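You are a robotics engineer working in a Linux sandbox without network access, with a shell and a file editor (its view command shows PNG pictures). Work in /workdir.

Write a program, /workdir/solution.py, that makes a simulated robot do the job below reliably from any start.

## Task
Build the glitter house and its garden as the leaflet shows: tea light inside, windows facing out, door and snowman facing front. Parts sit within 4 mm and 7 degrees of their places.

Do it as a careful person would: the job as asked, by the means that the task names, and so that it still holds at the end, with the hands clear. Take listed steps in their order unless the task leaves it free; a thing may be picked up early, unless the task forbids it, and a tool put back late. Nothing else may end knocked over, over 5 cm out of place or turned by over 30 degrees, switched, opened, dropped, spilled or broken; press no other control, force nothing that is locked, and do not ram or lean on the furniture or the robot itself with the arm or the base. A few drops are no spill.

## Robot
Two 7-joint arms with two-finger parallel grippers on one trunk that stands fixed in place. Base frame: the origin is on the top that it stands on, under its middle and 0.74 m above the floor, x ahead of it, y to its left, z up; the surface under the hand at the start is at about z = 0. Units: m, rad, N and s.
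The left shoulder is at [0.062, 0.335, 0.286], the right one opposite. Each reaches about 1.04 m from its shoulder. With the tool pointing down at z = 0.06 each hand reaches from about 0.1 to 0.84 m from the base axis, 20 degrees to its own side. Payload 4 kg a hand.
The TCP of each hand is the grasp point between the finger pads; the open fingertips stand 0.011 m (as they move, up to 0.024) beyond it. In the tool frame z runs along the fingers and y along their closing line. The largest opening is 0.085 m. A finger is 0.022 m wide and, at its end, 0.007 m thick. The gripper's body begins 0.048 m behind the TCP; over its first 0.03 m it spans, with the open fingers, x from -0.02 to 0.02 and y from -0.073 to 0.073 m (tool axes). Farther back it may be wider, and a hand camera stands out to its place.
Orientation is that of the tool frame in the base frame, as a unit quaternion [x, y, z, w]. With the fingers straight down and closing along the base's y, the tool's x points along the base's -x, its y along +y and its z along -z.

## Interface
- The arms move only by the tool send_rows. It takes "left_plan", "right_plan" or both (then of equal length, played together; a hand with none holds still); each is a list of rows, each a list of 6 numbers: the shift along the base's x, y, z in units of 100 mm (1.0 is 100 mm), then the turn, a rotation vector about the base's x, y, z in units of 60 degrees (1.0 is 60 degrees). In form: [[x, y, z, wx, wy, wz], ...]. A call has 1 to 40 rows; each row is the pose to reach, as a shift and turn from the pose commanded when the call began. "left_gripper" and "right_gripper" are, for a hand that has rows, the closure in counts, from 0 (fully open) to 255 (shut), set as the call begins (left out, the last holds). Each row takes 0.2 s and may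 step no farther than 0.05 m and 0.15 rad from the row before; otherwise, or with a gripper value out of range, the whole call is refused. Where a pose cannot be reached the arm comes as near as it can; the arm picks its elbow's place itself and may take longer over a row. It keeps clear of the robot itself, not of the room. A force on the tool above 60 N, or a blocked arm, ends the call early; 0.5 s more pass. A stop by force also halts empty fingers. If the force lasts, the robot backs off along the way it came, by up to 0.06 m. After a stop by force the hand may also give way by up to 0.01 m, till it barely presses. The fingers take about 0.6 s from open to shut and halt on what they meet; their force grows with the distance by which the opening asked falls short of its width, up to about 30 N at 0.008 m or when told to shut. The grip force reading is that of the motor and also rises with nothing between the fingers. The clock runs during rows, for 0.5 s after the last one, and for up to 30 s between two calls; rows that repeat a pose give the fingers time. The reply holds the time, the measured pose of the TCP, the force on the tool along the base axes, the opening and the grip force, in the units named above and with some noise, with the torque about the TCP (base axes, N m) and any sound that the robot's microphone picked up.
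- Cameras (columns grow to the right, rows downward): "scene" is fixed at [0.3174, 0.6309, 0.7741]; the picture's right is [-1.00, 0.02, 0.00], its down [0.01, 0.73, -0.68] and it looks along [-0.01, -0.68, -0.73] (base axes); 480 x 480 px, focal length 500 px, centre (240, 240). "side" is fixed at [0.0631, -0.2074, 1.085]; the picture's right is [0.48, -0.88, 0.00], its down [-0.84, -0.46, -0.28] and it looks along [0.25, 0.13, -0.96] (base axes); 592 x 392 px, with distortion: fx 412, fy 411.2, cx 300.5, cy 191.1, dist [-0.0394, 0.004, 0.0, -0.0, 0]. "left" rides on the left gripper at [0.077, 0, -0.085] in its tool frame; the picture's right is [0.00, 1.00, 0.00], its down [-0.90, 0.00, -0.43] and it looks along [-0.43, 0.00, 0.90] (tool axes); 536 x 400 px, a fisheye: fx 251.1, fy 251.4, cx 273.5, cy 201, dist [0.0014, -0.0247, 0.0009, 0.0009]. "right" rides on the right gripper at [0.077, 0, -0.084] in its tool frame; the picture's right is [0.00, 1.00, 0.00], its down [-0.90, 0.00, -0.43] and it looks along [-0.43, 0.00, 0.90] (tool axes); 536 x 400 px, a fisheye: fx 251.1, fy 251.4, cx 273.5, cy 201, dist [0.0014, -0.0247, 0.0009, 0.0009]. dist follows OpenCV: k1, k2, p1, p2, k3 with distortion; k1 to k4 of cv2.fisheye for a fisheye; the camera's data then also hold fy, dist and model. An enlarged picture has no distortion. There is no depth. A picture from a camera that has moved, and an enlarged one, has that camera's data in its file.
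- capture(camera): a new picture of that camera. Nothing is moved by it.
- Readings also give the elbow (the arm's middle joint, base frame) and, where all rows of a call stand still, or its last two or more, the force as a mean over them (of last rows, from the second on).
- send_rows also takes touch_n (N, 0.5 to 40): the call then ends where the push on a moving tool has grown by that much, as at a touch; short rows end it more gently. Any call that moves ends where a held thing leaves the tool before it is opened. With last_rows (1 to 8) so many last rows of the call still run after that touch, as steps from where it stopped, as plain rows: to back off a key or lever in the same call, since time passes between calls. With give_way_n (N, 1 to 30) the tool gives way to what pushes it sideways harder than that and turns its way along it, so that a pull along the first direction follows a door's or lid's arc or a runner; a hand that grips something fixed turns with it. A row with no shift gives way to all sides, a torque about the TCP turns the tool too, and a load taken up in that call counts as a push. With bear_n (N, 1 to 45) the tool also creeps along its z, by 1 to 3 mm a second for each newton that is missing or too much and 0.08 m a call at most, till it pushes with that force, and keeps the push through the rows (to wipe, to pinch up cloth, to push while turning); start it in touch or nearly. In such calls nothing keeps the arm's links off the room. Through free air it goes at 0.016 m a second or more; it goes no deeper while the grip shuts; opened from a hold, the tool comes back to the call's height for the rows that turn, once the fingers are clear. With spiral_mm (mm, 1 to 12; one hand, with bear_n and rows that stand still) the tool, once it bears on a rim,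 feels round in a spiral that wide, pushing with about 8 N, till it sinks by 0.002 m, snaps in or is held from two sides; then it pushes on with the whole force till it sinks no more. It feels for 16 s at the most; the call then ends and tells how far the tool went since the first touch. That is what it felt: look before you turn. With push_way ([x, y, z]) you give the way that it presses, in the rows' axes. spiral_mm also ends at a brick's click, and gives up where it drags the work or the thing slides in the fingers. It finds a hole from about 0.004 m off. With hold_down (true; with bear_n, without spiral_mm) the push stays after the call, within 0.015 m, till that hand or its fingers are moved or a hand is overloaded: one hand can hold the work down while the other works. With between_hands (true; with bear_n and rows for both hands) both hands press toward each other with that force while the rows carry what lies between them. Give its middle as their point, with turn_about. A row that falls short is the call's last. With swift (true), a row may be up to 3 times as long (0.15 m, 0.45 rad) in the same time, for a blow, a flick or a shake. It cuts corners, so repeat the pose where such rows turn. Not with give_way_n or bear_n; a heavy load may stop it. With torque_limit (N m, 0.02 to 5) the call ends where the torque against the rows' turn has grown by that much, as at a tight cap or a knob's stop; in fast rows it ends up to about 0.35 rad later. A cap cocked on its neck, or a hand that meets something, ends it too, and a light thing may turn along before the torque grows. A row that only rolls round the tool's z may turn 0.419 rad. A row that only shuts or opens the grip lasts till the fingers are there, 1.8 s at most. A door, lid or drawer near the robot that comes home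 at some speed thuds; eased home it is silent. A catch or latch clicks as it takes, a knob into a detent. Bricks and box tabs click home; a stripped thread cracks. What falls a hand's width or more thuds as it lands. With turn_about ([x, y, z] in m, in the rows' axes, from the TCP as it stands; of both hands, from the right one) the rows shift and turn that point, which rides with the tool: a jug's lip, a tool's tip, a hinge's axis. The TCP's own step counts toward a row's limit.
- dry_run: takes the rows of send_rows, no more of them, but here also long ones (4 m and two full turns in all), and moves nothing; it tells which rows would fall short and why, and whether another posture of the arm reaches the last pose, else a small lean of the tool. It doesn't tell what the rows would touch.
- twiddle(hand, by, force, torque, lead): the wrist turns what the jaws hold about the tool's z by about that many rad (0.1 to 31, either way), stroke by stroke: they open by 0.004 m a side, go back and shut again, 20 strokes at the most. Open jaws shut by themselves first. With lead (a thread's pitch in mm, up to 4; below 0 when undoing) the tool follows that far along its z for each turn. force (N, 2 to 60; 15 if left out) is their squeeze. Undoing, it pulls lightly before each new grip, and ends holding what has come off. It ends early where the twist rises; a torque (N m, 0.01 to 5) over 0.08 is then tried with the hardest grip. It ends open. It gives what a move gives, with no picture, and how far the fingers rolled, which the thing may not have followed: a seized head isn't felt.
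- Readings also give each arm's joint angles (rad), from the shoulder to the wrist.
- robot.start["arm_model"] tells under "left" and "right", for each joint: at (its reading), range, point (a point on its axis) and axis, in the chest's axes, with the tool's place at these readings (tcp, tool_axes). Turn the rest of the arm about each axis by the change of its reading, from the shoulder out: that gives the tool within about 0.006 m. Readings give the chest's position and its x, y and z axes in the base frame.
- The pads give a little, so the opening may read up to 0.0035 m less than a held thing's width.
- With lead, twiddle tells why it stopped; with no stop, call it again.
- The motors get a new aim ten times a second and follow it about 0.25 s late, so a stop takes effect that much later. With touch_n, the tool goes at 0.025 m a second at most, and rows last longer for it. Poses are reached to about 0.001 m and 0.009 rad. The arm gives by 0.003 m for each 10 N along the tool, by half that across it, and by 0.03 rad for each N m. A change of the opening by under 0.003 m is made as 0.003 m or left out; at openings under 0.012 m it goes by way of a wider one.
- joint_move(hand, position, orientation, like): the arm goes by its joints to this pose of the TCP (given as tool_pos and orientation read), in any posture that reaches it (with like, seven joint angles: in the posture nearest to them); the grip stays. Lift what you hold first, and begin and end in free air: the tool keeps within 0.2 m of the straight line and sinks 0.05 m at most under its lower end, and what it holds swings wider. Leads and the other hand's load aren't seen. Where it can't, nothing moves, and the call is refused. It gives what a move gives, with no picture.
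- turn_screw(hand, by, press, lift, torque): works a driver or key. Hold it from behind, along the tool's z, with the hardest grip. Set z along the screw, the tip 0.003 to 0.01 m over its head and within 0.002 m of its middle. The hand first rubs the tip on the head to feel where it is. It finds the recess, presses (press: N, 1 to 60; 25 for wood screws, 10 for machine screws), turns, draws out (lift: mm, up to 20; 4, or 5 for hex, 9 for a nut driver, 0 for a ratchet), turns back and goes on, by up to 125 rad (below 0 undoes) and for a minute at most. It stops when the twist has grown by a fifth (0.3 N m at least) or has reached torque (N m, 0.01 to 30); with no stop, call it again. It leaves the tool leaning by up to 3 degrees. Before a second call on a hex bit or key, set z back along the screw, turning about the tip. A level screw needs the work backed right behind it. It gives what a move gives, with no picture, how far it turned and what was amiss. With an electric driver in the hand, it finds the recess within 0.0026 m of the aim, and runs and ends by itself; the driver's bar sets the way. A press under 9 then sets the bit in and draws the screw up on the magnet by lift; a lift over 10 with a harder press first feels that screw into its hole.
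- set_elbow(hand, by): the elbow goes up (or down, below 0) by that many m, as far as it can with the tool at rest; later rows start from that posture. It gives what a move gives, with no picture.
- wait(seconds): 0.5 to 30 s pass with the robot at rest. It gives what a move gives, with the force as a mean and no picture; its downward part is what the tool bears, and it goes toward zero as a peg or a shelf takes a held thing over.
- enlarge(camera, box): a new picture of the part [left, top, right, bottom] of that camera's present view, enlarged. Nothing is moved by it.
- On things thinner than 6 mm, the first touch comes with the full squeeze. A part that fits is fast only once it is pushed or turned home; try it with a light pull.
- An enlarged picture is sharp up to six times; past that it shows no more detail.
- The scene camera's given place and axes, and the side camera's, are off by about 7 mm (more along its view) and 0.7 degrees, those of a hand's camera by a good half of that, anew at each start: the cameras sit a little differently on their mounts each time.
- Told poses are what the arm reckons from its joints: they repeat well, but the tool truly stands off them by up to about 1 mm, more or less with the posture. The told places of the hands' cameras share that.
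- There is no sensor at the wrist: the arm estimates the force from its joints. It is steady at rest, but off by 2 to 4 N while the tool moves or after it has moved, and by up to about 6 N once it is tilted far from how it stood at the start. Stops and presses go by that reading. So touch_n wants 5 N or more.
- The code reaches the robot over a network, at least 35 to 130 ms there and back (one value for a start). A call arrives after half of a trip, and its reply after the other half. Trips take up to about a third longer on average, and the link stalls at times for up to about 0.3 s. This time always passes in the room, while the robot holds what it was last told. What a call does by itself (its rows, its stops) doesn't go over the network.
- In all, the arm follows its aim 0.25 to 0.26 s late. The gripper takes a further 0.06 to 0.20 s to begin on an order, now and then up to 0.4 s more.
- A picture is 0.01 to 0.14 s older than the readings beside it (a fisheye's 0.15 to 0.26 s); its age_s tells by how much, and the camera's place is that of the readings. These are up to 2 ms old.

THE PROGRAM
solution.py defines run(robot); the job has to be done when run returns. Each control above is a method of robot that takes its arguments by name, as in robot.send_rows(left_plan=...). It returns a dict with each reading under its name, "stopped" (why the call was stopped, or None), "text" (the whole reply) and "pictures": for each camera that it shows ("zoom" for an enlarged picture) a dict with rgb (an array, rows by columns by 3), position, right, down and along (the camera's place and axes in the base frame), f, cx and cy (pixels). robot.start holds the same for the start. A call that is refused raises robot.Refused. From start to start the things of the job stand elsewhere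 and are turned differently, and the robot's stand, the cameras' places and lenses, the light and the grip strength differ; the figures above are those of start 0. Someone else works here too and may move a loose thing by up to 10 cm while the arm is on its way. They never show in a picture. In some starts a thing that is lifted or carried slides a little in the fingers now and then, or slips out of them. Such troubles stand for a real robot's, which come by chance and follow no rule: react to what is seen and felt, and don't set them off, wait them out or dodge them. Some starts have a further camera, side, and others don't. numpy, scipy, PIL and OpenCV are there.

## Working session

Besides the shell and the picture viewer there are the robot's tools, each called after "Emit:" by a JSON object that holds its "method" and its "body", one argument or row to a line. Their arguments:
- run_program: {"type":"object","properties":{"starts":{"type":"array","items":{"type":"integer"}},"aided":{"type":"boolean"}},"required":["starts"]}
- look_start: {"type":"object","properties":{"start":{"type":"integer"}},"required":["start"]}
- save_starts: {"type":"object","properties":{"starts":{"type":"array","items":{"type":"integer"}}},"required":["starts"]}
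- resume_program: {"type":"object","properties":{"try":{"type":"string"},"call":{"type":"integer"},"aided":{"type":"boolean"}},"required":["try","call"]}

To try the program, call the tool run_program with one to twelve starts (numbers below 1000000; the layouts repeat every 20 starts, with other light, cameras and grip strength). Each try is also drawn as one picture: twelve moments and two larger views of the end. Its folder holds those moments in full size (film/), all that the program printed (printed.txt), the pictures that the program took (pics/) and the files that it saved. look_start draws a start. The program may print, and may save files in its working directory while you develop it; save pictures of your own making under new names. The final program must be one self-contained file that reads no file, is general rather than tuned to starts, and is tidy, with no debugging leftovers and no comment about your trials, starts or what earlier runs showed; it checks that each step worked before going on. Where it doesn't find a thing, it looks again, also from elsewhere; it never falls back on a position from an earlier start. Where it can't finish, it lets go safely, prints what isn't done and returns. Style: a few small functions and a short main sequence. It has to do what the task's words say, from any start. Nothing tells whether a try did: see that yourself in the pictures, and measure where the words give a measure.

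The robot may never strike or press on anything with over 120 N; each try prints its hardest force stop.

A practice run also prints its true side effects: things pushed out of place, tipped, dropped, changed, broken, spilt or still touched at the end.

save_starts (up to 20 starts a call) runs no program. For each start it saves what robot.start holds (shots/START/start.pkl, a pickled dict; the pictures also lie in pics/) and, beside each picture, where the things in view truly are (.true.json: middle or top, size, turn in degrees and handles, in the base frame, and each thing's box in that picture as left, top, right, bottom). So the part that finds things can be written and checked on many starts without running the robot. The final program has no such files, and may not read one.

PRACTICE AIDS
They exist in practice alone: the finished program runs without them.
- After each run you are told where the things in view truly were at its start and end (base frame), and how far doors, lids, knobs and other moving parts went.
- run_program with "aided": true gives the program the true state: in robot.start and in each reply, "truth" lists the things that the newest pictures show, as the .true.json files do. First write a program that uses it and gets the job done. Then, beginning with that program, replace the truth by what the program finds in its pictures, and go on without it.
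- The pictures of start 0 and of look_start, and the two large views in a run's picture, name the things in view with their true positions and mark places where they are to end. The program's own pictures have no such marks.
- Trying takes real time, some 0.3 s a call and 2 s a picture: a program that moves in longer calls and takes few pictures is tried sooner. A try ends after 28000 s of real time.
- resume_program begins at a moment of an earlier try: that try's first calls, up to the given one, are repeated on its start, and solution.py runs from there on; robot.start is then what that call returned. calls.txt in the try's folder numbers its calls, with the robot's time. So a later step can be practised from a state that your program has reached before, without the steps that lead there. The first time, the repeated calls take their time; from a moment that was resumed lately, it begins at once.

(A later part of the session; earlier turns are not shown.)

```bash
cd /workdir; cat src/c_vision.py
```

```text
# ---------------------------------------------------------------- seeing

# For each colour: log(R/G) and log(B/G) under white light, their spreads, and the range of its brightness against the base's.
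COLOURS = np.float32([
    (0.04, -0.05, 0.09, 0.12, 0.36, 9),     # white
    (0.09, -0.10, 0.14, 0.14, 0.30, 9),     # cream
    (0.19, -0.16, 0.23, 0.14, 0.20, 9),     # beige
    (1.10, -0.08, 0.47, 0.22, 0.05, 9),     # red
    (0.58, -0.25, 0.19, 0.18, 0.05, 0.6),   # brick
    (-0.27, -0.58, 0.36, 0.25, 0.03, 9),    # green
    (-0.42, -0.18, 0.32, 0.16, 0.03, 9),    # teal
    (0.05, -0.04, 0.14, 0.17, 0.01, 0.42),  # black
    (0.27, -0.70, 0.16, 0.25, 0.30, 9),     # amber
    (0.67, -0.77, 0.17, 0.38, 0.03, 9),     # orange
    (0.37, -0.53, 0.18, 0.19, 0.05, 0.50),  # brown
    (0.24, -0.36, 0.12, 0.16, 0.15, 9),     # wood
    (0.34, -0.40, 0.12, 0.17, 0.05, 9),     # rack
    (0.01, 0.00, 0.12, 0.13, 0.01, 0.60),   # slot
    (0.07, -0.06, 0.16, 0.20, 0.01, 9),     # robot
    (0.19, -0.30, 0.10, 0.15, 0.05, 9),     # unknown, mostly the table
])
NEAR, FAR = (5, 3, 2, 1.5, 1, 0.8), (15, 10, 6, 3, 1.5, 1, 0.8)  # how far edges are looked for, round by round
SKEW = 25.0  # how far the boards, the leaflet and the tray may be turned from facing the robot


def likeness(rgb, colour, leeway=1.0):
    """How well white-balanced pixels fit a colour, from 0 to 1."""
    u, v, u_spread, v_spread, darkest, brightest = np.moveaxis(COLOURS[colour], -1, 0)
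    r, g, b = np.moveaxis(np.log(rgb + 0.03), -1, 0)
    light = np.log(rgb @ np.float32([1, 1, 1]) / 3 + 1e-3)
    beyond = np.maximum(0, np.maximum(np.log(darkest) - light, light - np.log(brightest)))
    off = ((r - g - u) / u_spread) ** 2 + ((b - g - v) / v_spread) ** 2
    return np.exp(-0.5 * (off ** 2 + (beyond / 0.15) ** 2) / leeway ** 4)


class View:
    """An enlarged picture, the pose of its camera (T), which rides on a hand (local), and the robot's parts that may show in it."""

    def __init__(self, picture, arm, robot_parts=()):
        self.told, self.mount = arm.T, inv(arm.T) @ camera_pose(picture)
        self.local, self.arm, self.robot_parts = arm.T @ arm.correction, arm, list(robot_parts)
        self.raw, self.f, self.centre = picture["rgb"], picture["f"], np.array([picture["cx"], picture["cy"]])
        self.size = np.array(self.raw.shape[1::-1])

    T = property(lambda self: self.local @ self.mount)

    def rgb(self, blur):
        return cv2.GaussianBlur(self.raw.astype(np.float32), (0, 0), blur) / np.float32(self.arm.white)

    def project(self, points):
        local = moved(inv(self.T), points)
        return local[..., :2] / np.maximum(local[..., 2:], 1e-3) * self.f + self.centre

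    def rays(self, pixels):
        return unit(np.column_stack([(pixels - self.centre) / self.f, np.ones(len(pixels))]) @ self.T[:3, :3].T)

    def shows(self, pixels, border=0):
        return ((pixels >= border) & (pixels <= self.size - 1 - border)).all(-1)

    def scale(self, point):
        """Pixels to a mm at a point."""
        return self.f / norm(point - self.T[:3, 3])


def camera_pose(picture):
    axes = Rotation.from_matrix(np.column_stack([picture[k] for k in ("right", "down", "along")]))
    return frame(np.array(picture["position"]) * 1000, axes.as_matrix())


def visible_edges(view, thing, scene, most):
    """Rows of the thing's edges that should show in the view, their pixels and normals there, and the colours on both sides."""
    eye, rows = view.T[:3, 3], thing.shape.edges
    to_eye = moved(inv(thing.T), eye) - rows[:, :3]
    first, second = (np.sum(rows[:, k:k + 3] * to_eye, axis=1) > 0 for k in (6, 9))
    rows = rows[(first != second) | (first & (np.sum(rows[:, 6:9] * rows[:, 9:], axis=1) < 0.7))]
    rows = rows[view.shows(view.project(moved(thing.T, rows[:, :3])), 6)]
    rows = rows[np.random.default_rng(0).permutation(len(rows))[:most]]
    points = moved(thing.T, rows[:, :3])
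    pixels = view.project(points)
    normals = unit(view.project(moved(thing.T, rows[:, :3] + 0.1 * rows[:, 3:6])) - pixels)[:, ::-1] * (1, -1)
    rays = view.rays(np.vstack([pixels, pixels - 1.5 * normals, pixels + 1.5 * normals]))
    reach, colour, facing = (np.split(a, 3) for a in cast(eye, rays, [*scene, *view.robot_parts]))
    distance = norm(points - eye, axis=1)
    apart = np.abs(np.minimum(reach[1], 1e4) - np.minimum(reach[2], 1e4)) > 8
    keep = (reach[0] > distance - 0.8) & ((colour[1] != colour[2]) | (np.sum(facing[1] * facing[2], axis=1) < 0.7) | apart)
    for side in (1, 2):
        keep &= (colour[side] != ROBOT) | (reach[side] > distance + 5)
    return rows[keep], pixels[keep], normals[keep], colour[1][keep], colour[2][keep]


def match_edges(view, thing, scene, window, most=800):
    """Looks up to window mm across each visible edge for the step in the picture that fits its colours."""
    rows, pixels, normals, before, after = visible_edges(view, thing, scene, most)
    points = rows[:, :3]
    if not len(points):
        return points, pixels, normals, np.zeros(0)
    span = max(2.0, window * view.scale(thing.middle()))
    step = max(0.5, span / 24)
    side = int(np.ceil(max(2.5, 2 * step) / step))
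    offsets = np.arange(-np.ceil(span / step) - side, np.ceil(span / step) + side + 1) * step
    grid = (pixels[:, None] + normals[:, None] * offsets[:, None]).astype(np.float32)
    profile = cv2.remap(view.rgb(max(0.9, step)), grid[..., 0], grid[..., 1], cv2.INTER_CUBIC, borderMode=cv2.BORDER_REPLICATE)
    profile = np.maximum(profile, 0)
    slope = norm(np.gradient(profile, axis=1), axis=2)
    a, b = profile[:, :-2 * side], profile[:, 2 * side:]
    contrast = norm(a - b, axis=2) / (norm(a + b, axis=2) / 2 + 0.1)
    fits = np.ones_like(contrast)
    for here, own, other in ((a, before, after), (b, after, before)):
        fits *= np.where((own >= ROBOT)[:, None], 1 - 0.6 * likeness(here, other[:, None]), 0.25 + 0.75 * likeness(here, own[:, None]))
    left, mid, right = slope[:, side - 1:-side - 1], slope[:, side:-side], slope[:, side + 1:1 - side]
    quality = contrast / (contrast + 0.12) * fits * ((mid >= left) & (mid > right))
    best = (quality * np.exp(-0.5 * (offsets[side:-side] / span) ** 2)).argmax(1)
    k = np.arange(len(points)), best
    fine = (right[k] - left[k]) / np.maximum(2 * (2 * mid[k] - left[k] - right[k]), 1e-9)
    found = offsets[side + best] + np.clip(fine, -0.5, 0.5) * step
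    return points, pixels + normals * found[:, None], normals, quality[k]


def refine(views, free, scene, windows=(5, 2.5, 1.2, 0.6), loose=()):
    """Moves things, and loose cameras, till the edges of the models lie on those of the pictures.

    free: pairs of a thing and how far it may be off along and about its own axes; loose: the same for groups of views.
    Returns for each thing the share of its edges that were found where the model has them.
    """
    groups = [([thing], spread) for thing, spread in free] + list(loose)
    starts = [[member.local for member in members] for members, _ in groups]
    spread = np.concatenate([s for _, s in groups]).astype(float)
    active, x = np.flatnonzero(spread), np.zeros(len(spread))
    scene = list(scene) + [thing for thing, _ in free if thing not in scene]

    def misfit(x):
        for k, (members, _) in enumerate(groups):
            change = nudge(x[6 * k:6 * k + 6])
            for member, start in zip(members, starts[k]):
                member.local = start @ change
        return np.concatenate([np.sum((v.project(moved(t.T, p)) - m) * n, axis=1) for v, t, (p, m, n, _) in matches])

    for window in (*windows, windows[-1]):
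        matches = [(v, t, match_edges(v, t, scene, window)) for v in views for t, _ in free]
        quality = np.concatenate([m[3] for _, _, m in matches])
        scale = np.concatenate([np.full(len(m[3]), v.scale(t.middle())) for v, t, m in matches])
        error = misfit(x)
        jacobian = np.column_stack([(misfit(x + 1e-3 * np.eye(len(x))[k]) - error) / 1e-3 for k in active])
        step = np.zeros(len(active))
        for share in (1, 0.5, 0.35, 0.25, 0.25):
            tolerance = np.maximum(0.5, share * window * scale)
            weight = quality / (1 + ((error + jacobian @ step) / tolerance) ** 2) ** 2 / (tolerance + 1.5) ** 2
            step = -np.linalg.solve(jacobian.T * weight @ jacobian + np.diag(spread[active] ** -2),
                                    jacobian.T @ (weight * error) + x[active] / spread[active] ** 2)
        x[active] += step
        error = misfit(x)
    found = (np.abs(error) < np.maximum(1.0, 0.45 * scale)) & (quality > 0.1)
    owner = np.concatenate([np.full(len(m[3]), [t for t, _ in free].index(t)) for _, t, m in matches])
    return [found[owner == k].sum() / (np.sum(owner == k) + 8) for k in range(len(free))]


def in_sight(thing, eye, scene, most=400):
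    """Points on the thing's faces, their colours, and how squarely each is seen from the eye (0 if it is hidden)."""
    shape = thing.shape
    chances = 1 / np.bincount(shape.colours)[shape.colours]
    chosen = np.random.default_rng(0).choice(len(chances), most, p=chances / chances.sum())
    points, normals = moved(thing.T, shape.faces[chosen, :3]), shape.faces[chosen, 3:] @ thing.T[:3, :3].T
    rays = unit(points - eye)
    free = cast(eye, rays, scene)[0] > norm(points - eye, axis=1) - 0.01
    return points, shape.colours[chosen], free * np.maximum(0, -np.sum(normals * rays, axis=1))


def colour_at(view, points, colours, within=0.0):
    """How well the picture shows these colours at these points, or within some mm of them."""
    pixels = view.project(points)
    around = pixels + np.array([(0, 0), (1, 0), (0, 1), (-1, 0), (0, -1)])[:, None] * within * view.scale(points[0])
    u, v = np.moveaxis(np.round(np.clip(around, 0, view.size - 1)).astype(int), -1, 0)
    return likeness(view.rgb(0.7)[v, u], colours).max(0) * view.shows(pixels)


def colour_fit(thing, views, scene):
    """How well the worst of the thing's colours shows where it should."""
    found, seen = np.zeros((2, len(COLOURS)))
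    for view in views:
        points, colours, weights = in_sight(thing, view.T[:3, 3], scene + view.robot_parts)
        np.add.at(found, colours, weights * colour_at(view, points, colours, 1.0))
        np.add.at(seen, colours, weights)
    return min(found[seen > 12] / seen[seen > 12], default=0)


def turn_to_nose(head, views, scene):
    """Turns the head about its axis to where its nose shows, or else is hidden. Tells whether that was a large turn."""
    turns = np.arange(-180, 180)
    points = moved(head.T @ pose(yaw=90), lathe([(r, NOSE_HEIGHT) for r in (11.5, 13, 14.5)], len(turns)))
    votes = np.zeros(len(points))
    for view in views:
        eye = view.T[:3, 3]
        reach, colour, _ = cast(eye, unit(points - eye), scene + view.robot_parts)
        votes += ((reach > norm(points - eye, axis=1)) | (colour == ORANGE)) * (colour_at(view, points, ORANGE) - 0.2)
    best = turns[np.argmax(gaussian_filter1d(votes.reshape(3, -1).sum(0), 6, mode="wrap") - np.abs(turns) / 1000)]
    head.T = head.T @ pose(yaw=best)
    return abs(best) > 5


def fit(views, free, scene, *options):
    """As refine, but it also finds the nose if the last of the things has one."""
    shares, thing = refine(views, free, scene, *options), free[-1][0]
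    if ORANGE in thing.shape.colours and turn_to_nose(thing, views, scene):
        shares = refine(views, free, scene, *options)
    return shares


def has_slid(part, freedom, start, share, views, scene):
    """Whether a held part fits far better after a slide or a swing between the pads; if so, it is moved there."""
    pads, fits = part.carrier.T @ pose(z=fingertip(part.carrier.width) - 11), [(max(0.6, share + 0.12), part.T, False)]
    for drop, swing in ((7, 0), (14, 0), (21, 0), (28, 0), (3, -9), (3, 9), (3, -18), (3, 18)):
        part.T = shifted(pads @ pose(pitch=swing) @ inv(pads) @ start, -drop * UP)
        fits.append((refine(views, [(part, freedom)], scene, (6, 4, 2, 1, 0.8))[0], part.T, True))
    _, part.T, slid = max(fits, key=lambda found: found[0])
    return slid


def track(views, free, scene, loose=()):
    """Follows things over a short way, or else a longer one. Returns one that does not show there, if there is one.

    A thing needs to show less if what it sits in is well seen.
    """
    members, (last, freedom) = [thing for thing, _ in free] + views, free[-1]
    before, start, held = [member.local for member in members], last.T, isinstance(last.carrier, Arm)
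    for windows in (NEAR, FAR):
        shares = fit(views, free, scene, windows, loose)
        if held and windows is NEAR and shares[-1] < 0.85 and has_slid(last, freedom, start, shares[-1], views, scene):
            shares = fit(views, free, scene, windows, loose)
        seen = {thing: share for (thing, _), share in zip(free, shares)}
        missed = next((t for t in seen if seen[t] < (0.2 if seen.get(t.carrier, 0) > 0.5 else 0.42) and not t.faint), None)
        if not missed:
            break
        for member, local in zip(members, before):
            member.local = local
    return missed


class Evidence:
    """Tells how much better a thing at some pose would explain the colours in the views than the rest of the scene does."""

    def __init__(self, thing, views, scene, ruled_out=()):
        self.middle, self.ruled_out = thing.shape.middle, ruled_out
        self.blocks = [t for t in scene + trunk() if t is not thing and t.name in ("leaflet", "tray", "trunk")]
        members = [thing] + [t for t in scene if t.rides_on(thing)]
        self.others = [t for t in scene if t not in members]
        places = [np.eye(4) if t is thing else t.pose_on(thing) for t in members]
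        rows = np.vstack([np.column_stack([moved(T, t.shape.faces[:, :3]), t.shape.faces[:, 3:] @ T[:3, :3].T, t.shape.colours,
                                           np.full(len(t.shape.faces), t.shape.spacing ** 2)]) for t, T in zip(members, places)])
        often = np.sqrt(np.bincount(rows[:, 6].astype(int), rows[:, 7]))[rows[:, 6].astype(int)] / rows[:, 7]
        often[rows[:, 6] == RACK] *= 3
        rows = rows[np.random.default_rng(0).choice(len(rows), 1000, p=1 / often / np.sum(1 / often))]
        self.points, self.normals = rows[:, :3].astype(np.float32), rows[:, 3:6].astype(np.float32)
        self.size = norm(self.points, axis=1).max()
        self.palette, self.colours = np.unique(rows[:, 6].astype(int), return_inverse=True)
        self.maps = [(view, *self.study(view)) for view in views]

    def study(self, view):
        width, height = view.size // 4
        pixels = np.mgrid[:height, :width][::-1].reshape(2, -1).T * 4 + 1.5
        reach, colour, _ = cast(view.T[:3, 3], view.rays(pixels), self.others + view.robot_parts)
        colour = cv2.resize(colour.reshape(height, width).astype(np.uint8), view.size.tolist(), interpolation=cv2.INTER_NEAREST)
        rgb = view.rgb(0.7)
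        table = rgb[(colour == UNKNOWN) & (likeness(rgb, UNKNOWN) > 0.02)][::10] + 0.03
        if len(table) > 3000:
            rgb *= np.exp([COLOURS[UNKNOWN, 0], 0, COLOURS[UNKNOWN, 1]]) / np.median(table / table[:, 1:2], axis=0)
        known = np.maximum(*(likeness(rgb, spread(colour, np.ones((5, 5)))) for spread in (cv2.erode, cv2.dilate)))
        own = np.array([likeness(rgb, c) for c in self.palette])
        return reach.reshape(height, width), self.gain(rgb, own - np.maximum(known, 0.5 * (1 - own)))

    def gain(self, rgb, plain):
        return plain

    def hints(self, rng):
        """Places about where the views show the thing's colours, and the rest of the scene does not account for them."""
        places = [np.zeros((0, 2))]
        for view, reach, gain in self.maps:
            for colour in gain:
                v, u = rng.permutation(np.argwhere(colour > 0.5))[:300].T
                rays, eye = view.rays(np.column_stack([u, v])), view.T[:3, 3]
                behind = np.minimum(reach[v // 4, u // 4], eye[2] / np.maximum(-rays[:, 2], 0.01))
                distance = behind - rng.uniform(0, self.size, len(u))
                places.append(eye[:2] + rays[:, :2] * distance[:, None] + rng.normal(size=(len(u), 2)) * self.size / 5)
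        return np.vstack(places)

    def weigh(self, poses, count=1000):
        """For each pose: the evidence summed over the views, and the most that it could be."""
        R, origin = poses[:, :3, :3].astype(np.float32), poses[:, None, :3, 3].astype(np.float32)
        points, normals = self.points[:count] @ R.transpose(0, 2, 1) + origin, self.normals[:count] @ R.transpose(0, 2, 1)
        total, most = np.zeros((2, len(poses)))
        for view, reach, gain in self.maps:
            near = np.flatnonzero(view.shows(view.project(poses[:, :3, 3]), -self.size * view.scale(poses[:, :3, 3].mean(0)) - 40))
            pixels = view.project(points[near])
            n, m = np.nonzero(view.shows(pixels, 1))
            (u, v), n = (pixels[n, m].T + 0.5).astype(int), near[n]
            to_eye = view.T[:3, 3] - points[n, m]
            distance = norm(to_eye, axis=1)
            area = np.maximum(0, np.sum(normals[n, m] * to_eye, axis=1) / distance) * (distance < reach[v // 4, u // 4] + 2) / count
            total += np.bincount(n, area * gain[self.colours[m], v, u], len(poses))
            most += np.bincount(n, area, len(poses))
        return total, most + 0.03

    def score(self, poses, count=1000):
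        total, most = self.weigh(poses, count)
        middles = poses[:, :3, :3] @ self.middle + poses[:, :3, 3]
        barred = [*(norm(middles - place, axis=1) < 25 for place in self.ruled_out),
                  *(t.shape.solids[0].distance(moved(inv(t.T), middles)) < 8 for t in self.blocks)]
        return total / np.sqrt(most + 0.3) - np.any(barred, axis=0)

    def agreement(self, T):
        return np.divide(*self.weigh(T[None]))[0]


class KeenEvidence(Evidence):
    """For a thing that has strayed: also weighs its edges against those that the rest of the scene does not account for."""

    def __init__(self, thing, views, scene, ruled_out=()):
        super().__init__(thing, views, scene, ruled_out)
        turns, blank = Rotation.random(150, random_state=0).as_matrix(), copy.copy(views[0])
        blank.robot_parts = []
        copies = [Thing("", thing.shape, blank.T @ frame(350 * UP, R) @ frame(-self.middle)) for R in turns]
        self.sides = -turns[:, 2]
        self.outlines = np.float32([np.resize(visible_edges(blank, one, [one], 600)[0], (100, 12))[:, :6] for one in copies])
        self.edge_maps = [self.study_edges(view) for view in views]

    def gain(self, rgb, plain):
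        """Lets only a clearly wrong colour count against the thing, as it may lie in another light."""
        return np.maximum(plain, [likeness(rgb, colour, 1.5) - 1 for colour in self.palette])

    def study_edges(self, view):
        """For each second pixel: how far the scene is, and for three tolerances and eight directions how near an unknown edge is."""
        rgb = np.log(view.rgb(1.2)[::2, ::2] + 0.05)
        pixels = np.mgrid[:len(rgb), :rgb.shape[1]][::-1].reshape(2, -1).T * 2
        reach, colour, normal = cast(view.T[:3, 3], view.rays(pixels), self.others + view.robot_parts)
        model = np.column_stack([colour, normal, np.minimum(reach, 2000) / 20]).reshape(*rgb.shape[:2], -1)
        known = (cv2.morphologyEx(model, cv2.MORPH_GRADIENT, np.ones((3, 3))).max(2) > 0.6) | (model[..., 0] == ROBOT)
        du, dv = cv2.Sobel(rgb, -1, 1, 0), cv2.Sobel(rgb, -1, 0, 1)
        edges = (cv2.Canny(np.int16(500 * du), np.int16(500 * dv), 60, 110, L2gradient=True) > 0) & ~known
        across = np.angle(np.sum((du + 1j * dv) ** 2, axis=2))
        gaps = [cv2.distanceTransform(np.uint8(~edges | (np.cos(across - k * np.pi / 4) < 0.7)), cv2.DIST_L2, 3) for k in range(8)]
        nears = [(np.exp(-(gap / tolerance) ** 2), tolerance) for tolerance in (6, 3, 1.5) for gap in gaps]
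        gains = np.float16([near - cv2.GaussianBlur(near, (0, 0), 2.5 * tolerance) - 0.15 for near, tolerance in nears])
        return view, reach.reshape(known.shape), np.where(known, np.maximum(gains, 0), gains).reshape(3, 8, *known.shape)

    def score(self, poses, count=1000):
        R, origin = poses[:, :3, :3].transpose(0, 2, 1), poses[:, None, :3, 3]
        total, most = np.zeros((2, len(poses)))
        for view, reach, gains in self.edge_maps:
            side = np.argmax((np.sum(R * (view.T[:3, 3] - origin), axis=2) - self.middle) @ self.sides.T, axis=1)
            rows = self.outlines[side, :count // 3 + 10]
            points = rows[..., :3] @ R + origin
            pixels = view.project(points)
            n, m = np.nonzero(view.shows(pixels, 2))
            along = view.project(points + rows[..., 3:] @ R)[n, m] - pixels[n, m]
            way = np.round(np.arctan2(along[:, 0], -along[:, 1]) * 8 / np.pi).astype(int) % 8
            u, v = (pixels[n, m].T + 1).astype(int) // 2
            free = (norm(points[n, m] - view.T[:3, 3], axis=1) < reach[v, u] + 6) / rows.shape[1]
            total += np.bincount(n, free * gains[(count > 80) + (count > 250), way, v, u], len(poses))
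            most += np.bincount(n, free, len(poses))
        return super().score(poses, count) + 1.5 * total / np.sqrt(most + 0.6)


def set_down(shape, rotations, places, scene):
    """Poses that put the shape's middle over the places, resting on the table or on a board."""
    poses = np.tile(np.eye(4), (len(places), 1, 1))
    poses[:, :3, :3], poses[:, :2, 3] = rotations, places - (rotations @ shape.middle)[:, :2]
    points = shape.outline @ rotations.transpose(0, 2, 1) + poses[:, None, :3, 3]
    floor = np.zeros(points.shape[:2])
    for board in (t for t in scene if t.name in BOARDS):
        size = board.shape.solids[0].corners.max(0)
        floor[(np.abs(moved(inv(board.T), points)[..., :2]) < size[:2] - 3).all(-1)] = size[2]
    poses[:, 2, 3] = (floor - points[..., 2]).max(1)
    return poses


def varied_best(poses, scores, shape, count):
    """Indices of the best poses, with no more than a few of them alike in place and attitude."""
    order = np.argsort(-scores)
    cells = np.round(np.column_stack([(poses[:, :2, :3] @ shape.middle + poses[:, :2, 3]) / 60, poses[:, 2, 2] * 1.4]))
    taken = Counter()
    ranks = [taken.update([cell]) or taken[cell] for cell in map(tuple, cells[order])]
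    return order[np.argsort(np.array(ranks) > 3 + count / 15, kind="stable")[:count]]


def search(thing, evidence, low, high):
    """The poses that fit the evidence best, with the thing's middle between the corners low and high."""
    rng, shape, standing = np.random.default_rng(0), thing.shape, thing.rests is None
    below, thorough = [] if standing else evidence.others, isinstance(evidence, KeenEvidence)

    def attitudes(n):
        yaws, spins = rng.uniform(-1, 1, (2, n))
        tilts, rolls = np.zeros((2, n)) if standing else np.array(thing.rests)[rng.integers(len(thing.rests), size=n)].T
        leaning = rng.random(n) < 0.25 * (not standing)
        tilts, rolls = np.where(leaning, rng.uniform(-130, 130, n), tilts), np.where(leaning & (spins > 0), 360, rolls)
        turns = np.column_stack([yaws * (SKEW if standing else 180) - 90, tilts, spins * rolls])
        return Rotation.from_euler("ZXZ", turns, True).as_matrix()

    def first_guesses():
        places = rng.uniform(low, high, (int(np.clip(np.prod(np.subtract(high, low)), 4000, 24000)), 2))
        if len(hints) and not standing:
            places[len(places) // 3:] = rng.choice(hints, len(places) - len(places) // 3)
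        guesses = set_down(shape, attitudes(len(places)), places, below)
        return guesses, evidence.score(guesses, 30 + 30 * standing)

    hints = evidence.hints(rng)
    hints = hints[((hints > low) & (hints < high)).all(1)]
    poses, scores = map(np.concatenate, zip(*(first_guesses() for _ in range(1 + 7 * thorough))))
    lifts = np.zeros(len(poses))  # it may rest on something else than a board, or have sunk into a slot
    for parents, children, step, count in ((300, 12, 1, 60), (100, 25, 0.7, 100), (50, 30, 0.5, 150), (24, 30, 0.35, 200),
                                           (16, 30, 0.2, 300), (12, 30, 0.12, 400), (12, 30, 0.06, 400)):
        chosen = np.repeat(varied_best(poses, scores, shape, parents * (1 + 5 * thorough)), children)
        poses, vary = poses[chosen], (np.arange(len(chosen)) % children > 0)[:, None] * step
        turns = rng.normal(size=(len(poses), 3)) * vary * ((0, 0, 9) if standing else (8, 8, 25))
        rotations = Rotation.from_rotvec(turns, degrees=True).as_matrix() @ poses[:, :3, :3]
        anew = (rng.random(len(poses)) < vary[:, 0] - 0.4) | standing & (rotations[:, 1, 0] > -np.cos(np.radians(SKEW)))
        rotations[anew] = attitudes(anew.sum())
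        places = (poses[:, :2, :3] @ shape.middle + poses[:, :2, 3]) + rng.normal(size=(len(poses), 2)) * vary * (4 + shape.radius / 8)
        poses = set_down(shape, rotations, np.clip(places, low, high), below)
        lifts = lifts[chosen] + rng.normal(size=len(poses)) * vary[:, 0] * 6 * (thorough and not standing)
        poses[:, 2, 3] += lifts
        scores = evidence.score(poses, count * (1 + standing)) - np.abs(lifts) / 300
        best = scores.reshape(-1, children).argmax(1) + np.arange(0, len(poses), children)
        poses, scores, lifts = poses[best], scores[best], lifts[best]
    poses = np.array([*poses, *(T for T in thing.slots() if np.array_equal(np.clip(T[:2, 3], low, high), T[:2, 3]))])
    return poses[np.argsort(-evidence.score(poses))]


def distinct(poses, shape):
    """The poses that differ from all before them."""
    marks = poses[:, :3, :3] @ (shape.middle + 10 * UP) + poses[:, :3, 3]
    return [T for k, T in enumerate(poses) if not k or norm(marks[:k] - marks[k], axis=1).min() > 3]


def balance_white(arm, views, base=None):
    """Takes a camera's white from the base's top or, while that is unknown, from the coolest of its bright pixels."""
    pixels, samples = np.mgrid[:530:6, :530:6].reshape(2, -1).T, []
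    for view in views:
        shown = pixels
        if base:
            _, colour, normal = cast(view.T[:3, 3], view.rays(pixels), [base, *view.robot_parts])
            shown = pixels[(colour == WHITE) & (normal[:, 2] > 0.9)]
        samples.append(view.raw[shown[:, 1], shown[:, 0]].astype(float))
    samples = np.vstack(samples)
    if not base:
        samples = samples[samples.min(1) >= np.percentile(samples.min(1), 90)]
        samples = samples[samples[:, 2] / samples[:, 0] >= np.median(samples[:, 2] / samples[:, 0])]
    arm.white = np.median(samples, axis=0)
```

```bash
cd /workdir; cat src/d_robot.py src/e_routes.py
```

```text
# ---------------------------------------------------------------- the robot

DOWN = pose(pitch=180)
UPPER_ARM, FOREARM, WRIST, OPEN = 420.0, 314.0, 310.0, 85.6
ELBOW_UP = [-0.17, 0.2, 0, 1.55, 0, 1.4, -1.4]  # joint angles, rad


@lru_cache(None)
def hand_shape(gap):
    inner, tip, knuckle = gap / 2, fingertip(gap), 62 + gap * 0.155

    def level(z, half_width, y0, y1):
        return box((-half_width, half_width), (y0, y1), (z,))

    finger = [np.vstack([level(tip, 11, inner, inner + 7), level(tip - 6.5, 11.5, inner, inner + 12.5),
                         level(tip - 39, 12.5, inner, inner + 12.5)]),
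              np.vstack([level(tip - 39, 19, inner + 1, inner + 18), level(tip - 46, 19, inner, inner + 31), level(-60, 19, 5, 25)]),
              np.vstack([level(tip - 46, 14, inner + 10, inner + 31), level(gap * 0.3 - 60, 14, knuckle - 15, knuckle),
                         level(-92, 14, 20, knuckle), level(-110, 14, 20, 40)])]
    body = [np.vstack([level(-48, 19, -20, 20), level(-97, 32, -38, 38)]), lathe([(39, -97), (39, -135), (47, -160), (47, -350)], 12),
            box((-56, -30), (-16, 16), (-121, -82)), box((30, 88), (-15, 15), (-125, -89)), box((30, 82), (-46, 46), (-172, -133))]
    return Shape([(ROBOT, p) for p in finger + [f * (1, -1, 1) for f in finger] + body], 14)


def pads_shape(gap):
    """The finger pads as their own camera sees them."""
    tip = fingertip(gap)
    pad = np.array([(x, y, z) for x, y in ((-11, 0), (9, 0), (11, 1.2), (11, 7.5), (-11, 7.5)) for z in (-37.5, 0)])
    finger = [(BLACK, pad), (ROBOT, box((-12, 12), (7, 14), (-45, -5))), (ROBOT, box((-19, 19), (-1, 20), (-70, -35)))]
    return Shape([(colour, (p + (0, gap / 2, tip)) * (1, side, 1)) for colour, p in finger for side in (1, -1)], 1.5)


@lru_cache(None)
def trunk():
    columns = [lathe([(48, 0), (48, 200), (55, 290), (40, 345)], 16, (60, y)) for y in (-331, 331)]
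    mast = [lathe([(45, 0), (45, 90)], 12), box((-130, 60), (-28, 28), (90, 135)), box((-130, 25), (-22, 22), (135, 700))]
    return [Thing("trunk", Shape([(ROBOT, p)], 5)) for p in columns + mast]


def tool_pose(x, y, z, yaw, pitch):
    """At yaw 0 the hand's camera looks away from the robot; pitch lifts its gaze."""
    return pose(x, y, z, yaw, -pitch) @ DOWN


class Arm:
    """One arm with its gripper and camera."""

    def __init__(self, robot, side):
        self.robot, self.side, self.sign = robot, side, 1 if side == "left" else -1
        self.shoulder = np.add(robot.start["chest position"], robot.start["arm_model"][side]["point"][1]) * 1000
        self.read(robot.start)
        self.lens = robot.start["pictures"][side]
        self.mount = inv(self.T) @ camera_pose(self.lens)
        self.correction, self.white, self.width = np.eye(4), np.full(3, 200.0), OPEN
        self.home = tool_pose(450, 400 * self.sign, 330, -90 * self.sign, 0)

    def read(self, reply):
        position, turn, gap, elbow = (np.array(reply[f"{self.side}_{k}"]) for k in ("tool_pos", "orientation", "finger_gap", "elbow"))
        self.T = frame(position * 1000, Rotation.from_quat(turn).as_matrix())
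        self.gap, self.elbow = float(np.clip(gap * 1000, 0, OPEN)), elbow * 1000
        return reply["stopped"]

    def call(self, control, **arguments):
        try:
            return getattr(self.robot, control)(**arguments)
        except self.robot.Refused as refusal:
            raise Trouble(f"{control} was refused: {refusal}") from refusal

    def links(self, T, elbow):
        return Shape([(ROBOT, rod(moved(T, -WRIST * UP), elbow, 48)), (ROBOT, rod(elbow, self.shoulder, 55))], 30)

    def parts(self):
        return [Thing("hand", hand_shape(round(self.gap)), self.T), Thing("links", self.links(self.T, self.elbow))]

    def waypoint(self, T):
        """Position, lean and yaw of a pose, and the twist of the wrist there. The yaw never wraps within the wrist's range."""
        lean = unit(np.cross(-UP, T[:3, 2]))[:2] * angle(-UP, T[:3, 2])
        x, y, _ = T[:3, 1] @ nudge(np.r_[0, 0, 0, lean, 0])[:3, :3]
        ahead, left, _ = moved(T, -WRIST * UP) - self.shoulder
        neutral = np.degrees(np.arctan2(left, ahead)) + 180
        twist = (np.degrees(np.arctan2(-x, y)) - neutral + 180) % 360 - 180
        return np.r_[T[:3, 3], lean, neutral + twist], twist

    def raised_elbow(self, T):
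        to_wrist = moved(T, -WRIST * UP) - self.shoulder
        along = min(UPPER_ARM, (UPPER_ARM ** 2 - FOREARM ** 2 + to_wrist @ to_wrist) / (2 * norm(to_wrist)))
        up = unit(UP - unit(to_wrist) * unit(to_wrist)[2])
        return self.shoulder + unit(to_wrist) * along + up * np.sqrt(max(0, UPPER_ARM ** 2 - along ** 2))

    def strain(self, T):
        """How near a pose is to the limits of the arm, which lie at 1."""
        wrist = moved(T, -WRIST * UP)
        bend = angle(unit(wrist - self.raised_elbow(T)), T[:3, 2])
        behind_mast = 1 - max(wrist[0] + 70, wrist[1] * self.sign - 60) / 120
        return max(abs(self.waypoint(T)[1]) / 155, bend / 112, abs(norm(wrist - self.shoulder) - 480) / 228, behind_mast)

    def effort(self, T):
        strain = self.strain(T)
        return (max(0, strain - 0.6) * 12) ** 2 + norm(T[:2, 3] - self.home[:2, 3]) / 150 if strain < 1 else np.inf

    def line(self, start, goal, step=46):
        """Poses from start (left out) to goal, a row apart."""
        a, b = self.waypoint(start)[0], self.waypoint(goal)[0]
        count = int(max(norm((b - a)[:3]) / step, (1.6 * norm((b - a)[3:5]) + abs(b - a)[5]) / 8.2)) + 1
        return [nudge(np.r_[w[:5], 0]) @ pose(yaw=w[5]) @ DOWN for w in np.linspace(a, b, count + 1)[1:]]

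    def rows(self, poses):
        rows, turn = [], np.zeros(3)
        for T in poses:
            short = Rotation.from_matrix(T[:3, :3] @ self.T[:3, :3].T).as_rotvec()
            turn = min(short, short - 2 * np.pi * unit(short), key=lambda way: norm(way - turn))
            rows.append([*((T[:3, 3] - self.T[:3, 3]) / 100).tolist(), *(turn * 3 / np.pi).tolist()])
        return rows

    def reaches(self, poses):
        rows = self.rows(poses)[::-1][::len(poses) // 40 + 1][::-1]
        try:
            return "fall short" not in self.call("dry_run", **{f"{self.side}_plan": rows})["text"]
        except Trouble:
            return False

    def follow(self, poses, gap=None, **options):
        """Moves through the poses and rests at the last. Returns why it stopped early, if it did."""
        poses = [*poses, poses[-1]]
        if gap is not None:
            options[f"{self.side}_gripper"] = int(np.clip(round(255 * (1 - gap / OPEN)), 0, 255))
        while poses:
            count = next((k for k, T in enumerate(poses) if k == 40 or turn_between(self.T, T) > 170), len(poses))
            stopped = self.read(self.call("send_rows", **{f"{self.side}_plan": self.rows(poses[:count])}, **options))
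            if stopped:
                return stopped
            if norm(self.T[:3, 3] - poses[count - 1][:3, 3]) > 8 or turn_between(self.T, poses[count - 1]) > 4:
                return "the arm fell short"
            poses = poses[count:]
        return None

    def go(self, poses, gap=None):
        stopped = self.follow(poses, gap)
        if stopped:
            raise Trouble(stopped)

    def glide(self, goal, step=12):
        self.go(self.line(self.T, goal, step))

    def fingers(self, gap):
        stopped = self.follow([self.T] * 3, gap)
        if stopped and self.gap < gap - 6:
            raise Trouble(stopped)

    def holds(self, part):
        """Shuts the fingers as hard as the part can bear, and tells whether they halt on it."""
        asked = max(0, self.width - part.squeeze)
        self.follow([self.T] * 3, asked)
        return self.gap > asked + 1.2

    def reset_posture(self):
        position, turn = self.home[:3, 3] / 1000, Rotation.from_matrix(self.home[:3, :3]).as_quat()
        self.read(self.call("joint_move", hand=self.side, position=position.tolist(), orientation=turn.tolist(), like=ELBOW_UP))

    def camera(self):
        return self.T @ self.mount

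    def picture(self, point, radius):
        """An enlarged picture of what lies within the radius of a point."""
        x, y, z = moved(inv(self.camera()), point)
        half = np.clip(np.arctan2(radius, norm((x, y, z))) * self.lens["f"], 16, 130)
        centre = unit(np.array([x, y])) * np.arctan2(np.hypot(x, y), z) * self.lens["f"] + (self.lens["cx"], self.lens["cy"])
        centre = np.clip(centre, half, np.array(self.lens["rgb"].shape[1::-1]) - half)
        return self.call("enlarge", camera=self.side, box=[int(v) for v in (*centre - half, *centre + half)])["pictures"]["zoom"]

    def locate_camera(self):
        """Finds where the camera truly sits on the hand, by the open fingers."""
        view, pads = View(self.picture(self.T[:3, 3], 50), self), Thing("pads", pads_shape(self.gap), self.T)
        balance_white(self, [view])
        refine([view], [(pads, np.zeros(6))], [], (12, 8, 4, 2, 1, 0.6), [([view], (6, 6, 6, 0, 0, 0))])
        self.correction = inv(view.told) @ view.local


# ---------------------------------------------------------------- finding ways

CRUISE, MARGIN, BACK_OFF = 175.0, 20.0, 60.0
SAG = 35.0  # room left under a load, which may slide or swing down between the pads


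def best_first(options, *penalties):
    """The options, given as (cost, option), by rising cost; the slow penalties are added only where they matter."""
    queue = sorted((cost, k, 0, option) for k, (cost, option) in enumerate(options))
    while queue and queue[0][0] < np.inf:
        cost, k, stage, option = heapq.heappop(queue)
        if stage == len(penalties):
            yield option
        else:
            heapq.heappush(queue, (cost + penalties[stage](option), k, stage + 1, option))


class Hand:
    """An arm's hand at some opening, with what it holds (a shape and its pose in the hand), among obstacles."""

    def __init__(self, arm, gap, obstacles, load=None):
        self.arm, self.obstacles = arm, [(t.shape, inv(t.T)) for t in obstacles]
        self.bodies = [(hand_shape(round(gap)), np.eye(4))] + [load] * bool(load)

    def clearance(self, T, limit=MARGIN):
        limit = min(limit, self.lowest(T))
        for (body, local), (shape, back) in itertools.product(self.bodies, self.obstacles):
            there, small = back @ T @ local, shape.radius < min(100, body.radius)
            limit = body.distance(shape, inv(there), limit) if small else shape.distance(body, there, limit)
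        return limit

    def lowest(self, T):
        return min(moved(T @ local, body.outline)[:, 2].min() for body, local in self.bodies)

    def passes(self, poses, margin):
        return all(self.arm.strain(T) < 1.05 for T in poses) and all(self.clearance(T, margin) >= margin for T in poses)

    def ways_out(self, T, height=CRUISE):
        """Poses at a height that can be reached straight from T, without coming closer to anything."""
        rise, margin = height - self.lowest(T), min(8, self.clearance(T) - 0.7)
        if rise < 1:
            yield T
            return
        back = -T[:3, 2]
        for way in (back, UP, back + UP, *(2 * UP + pose(yaw=yaw)[:3, 0] for yaw in range(0, 360, 45))):
            goal = shifted(T, way / max(way[2], 0.4) * rise)
            if self.passes(self.arm.line(T, goal, 10), margin):
                yield goal

    def retreat(self, T):
        """The direction in which to back away from T."""
        way = (next(self.ways_out(T), shifted(T, UP)) - T)[:3, 3]
        return unit(way) if way.any() else -T[:3, 2]

    def low_routes(self, start, goal):
        """Straight ways across for a load, no higher than it needs."""
        line = self.arm.line
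        for height in range(65, 206, 35):
            a, b = (next(self.ways_out(T, height), None) for T in (start, goal))
            if a is not None and b is not None:
                across = line(a, b, 25)
                if self.passes([a, *across], MARGIN) and self.passes([shifted(T, -SAG * UP) for T in (a, *across)], 10):
                    yield line(start, a, 22) + across + line(b, goal, 22)

    def routes(self, start, goal):
        """Ways from start to goal: out of the tight place, across, and in."""
        if len(self.bodies) > 1:
            yield from self.low_routes(start, goal)
        rng, line = np.random.default_rng(0), self.arm.line
        outs, ins = (list(itertools.islice(self.ways_out(T), 2)) for T in (start, goal))
        for attempt in range(40 * bool(outs and ins)):
            a, b = outs[attempt // 2 % len(outs)], ins[attempt % len(ins)]
            across = line(a, b)
            if attempt >= 4:
                via = shifted(across[rng.integers(len(across))], rng.uniform((-60, -120, 0), (160, 120, 100)))
                across = line(a, via) + line(via, b)
            if self.passes([a, *across], min(self.clearance(a), self.clearance(b)) - 1):
                yield line(start, a, 22) + across + line(b, goal, 22)

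    def approach(self, T):
        """A route to where the hand stands back from T, or None."""
        if next(self.ways_out(T), None) is None:
            return None
        return next(self.routes(self.arm.T, shifted(T, self.retreat(T) * BACK_OFF)), None)
```

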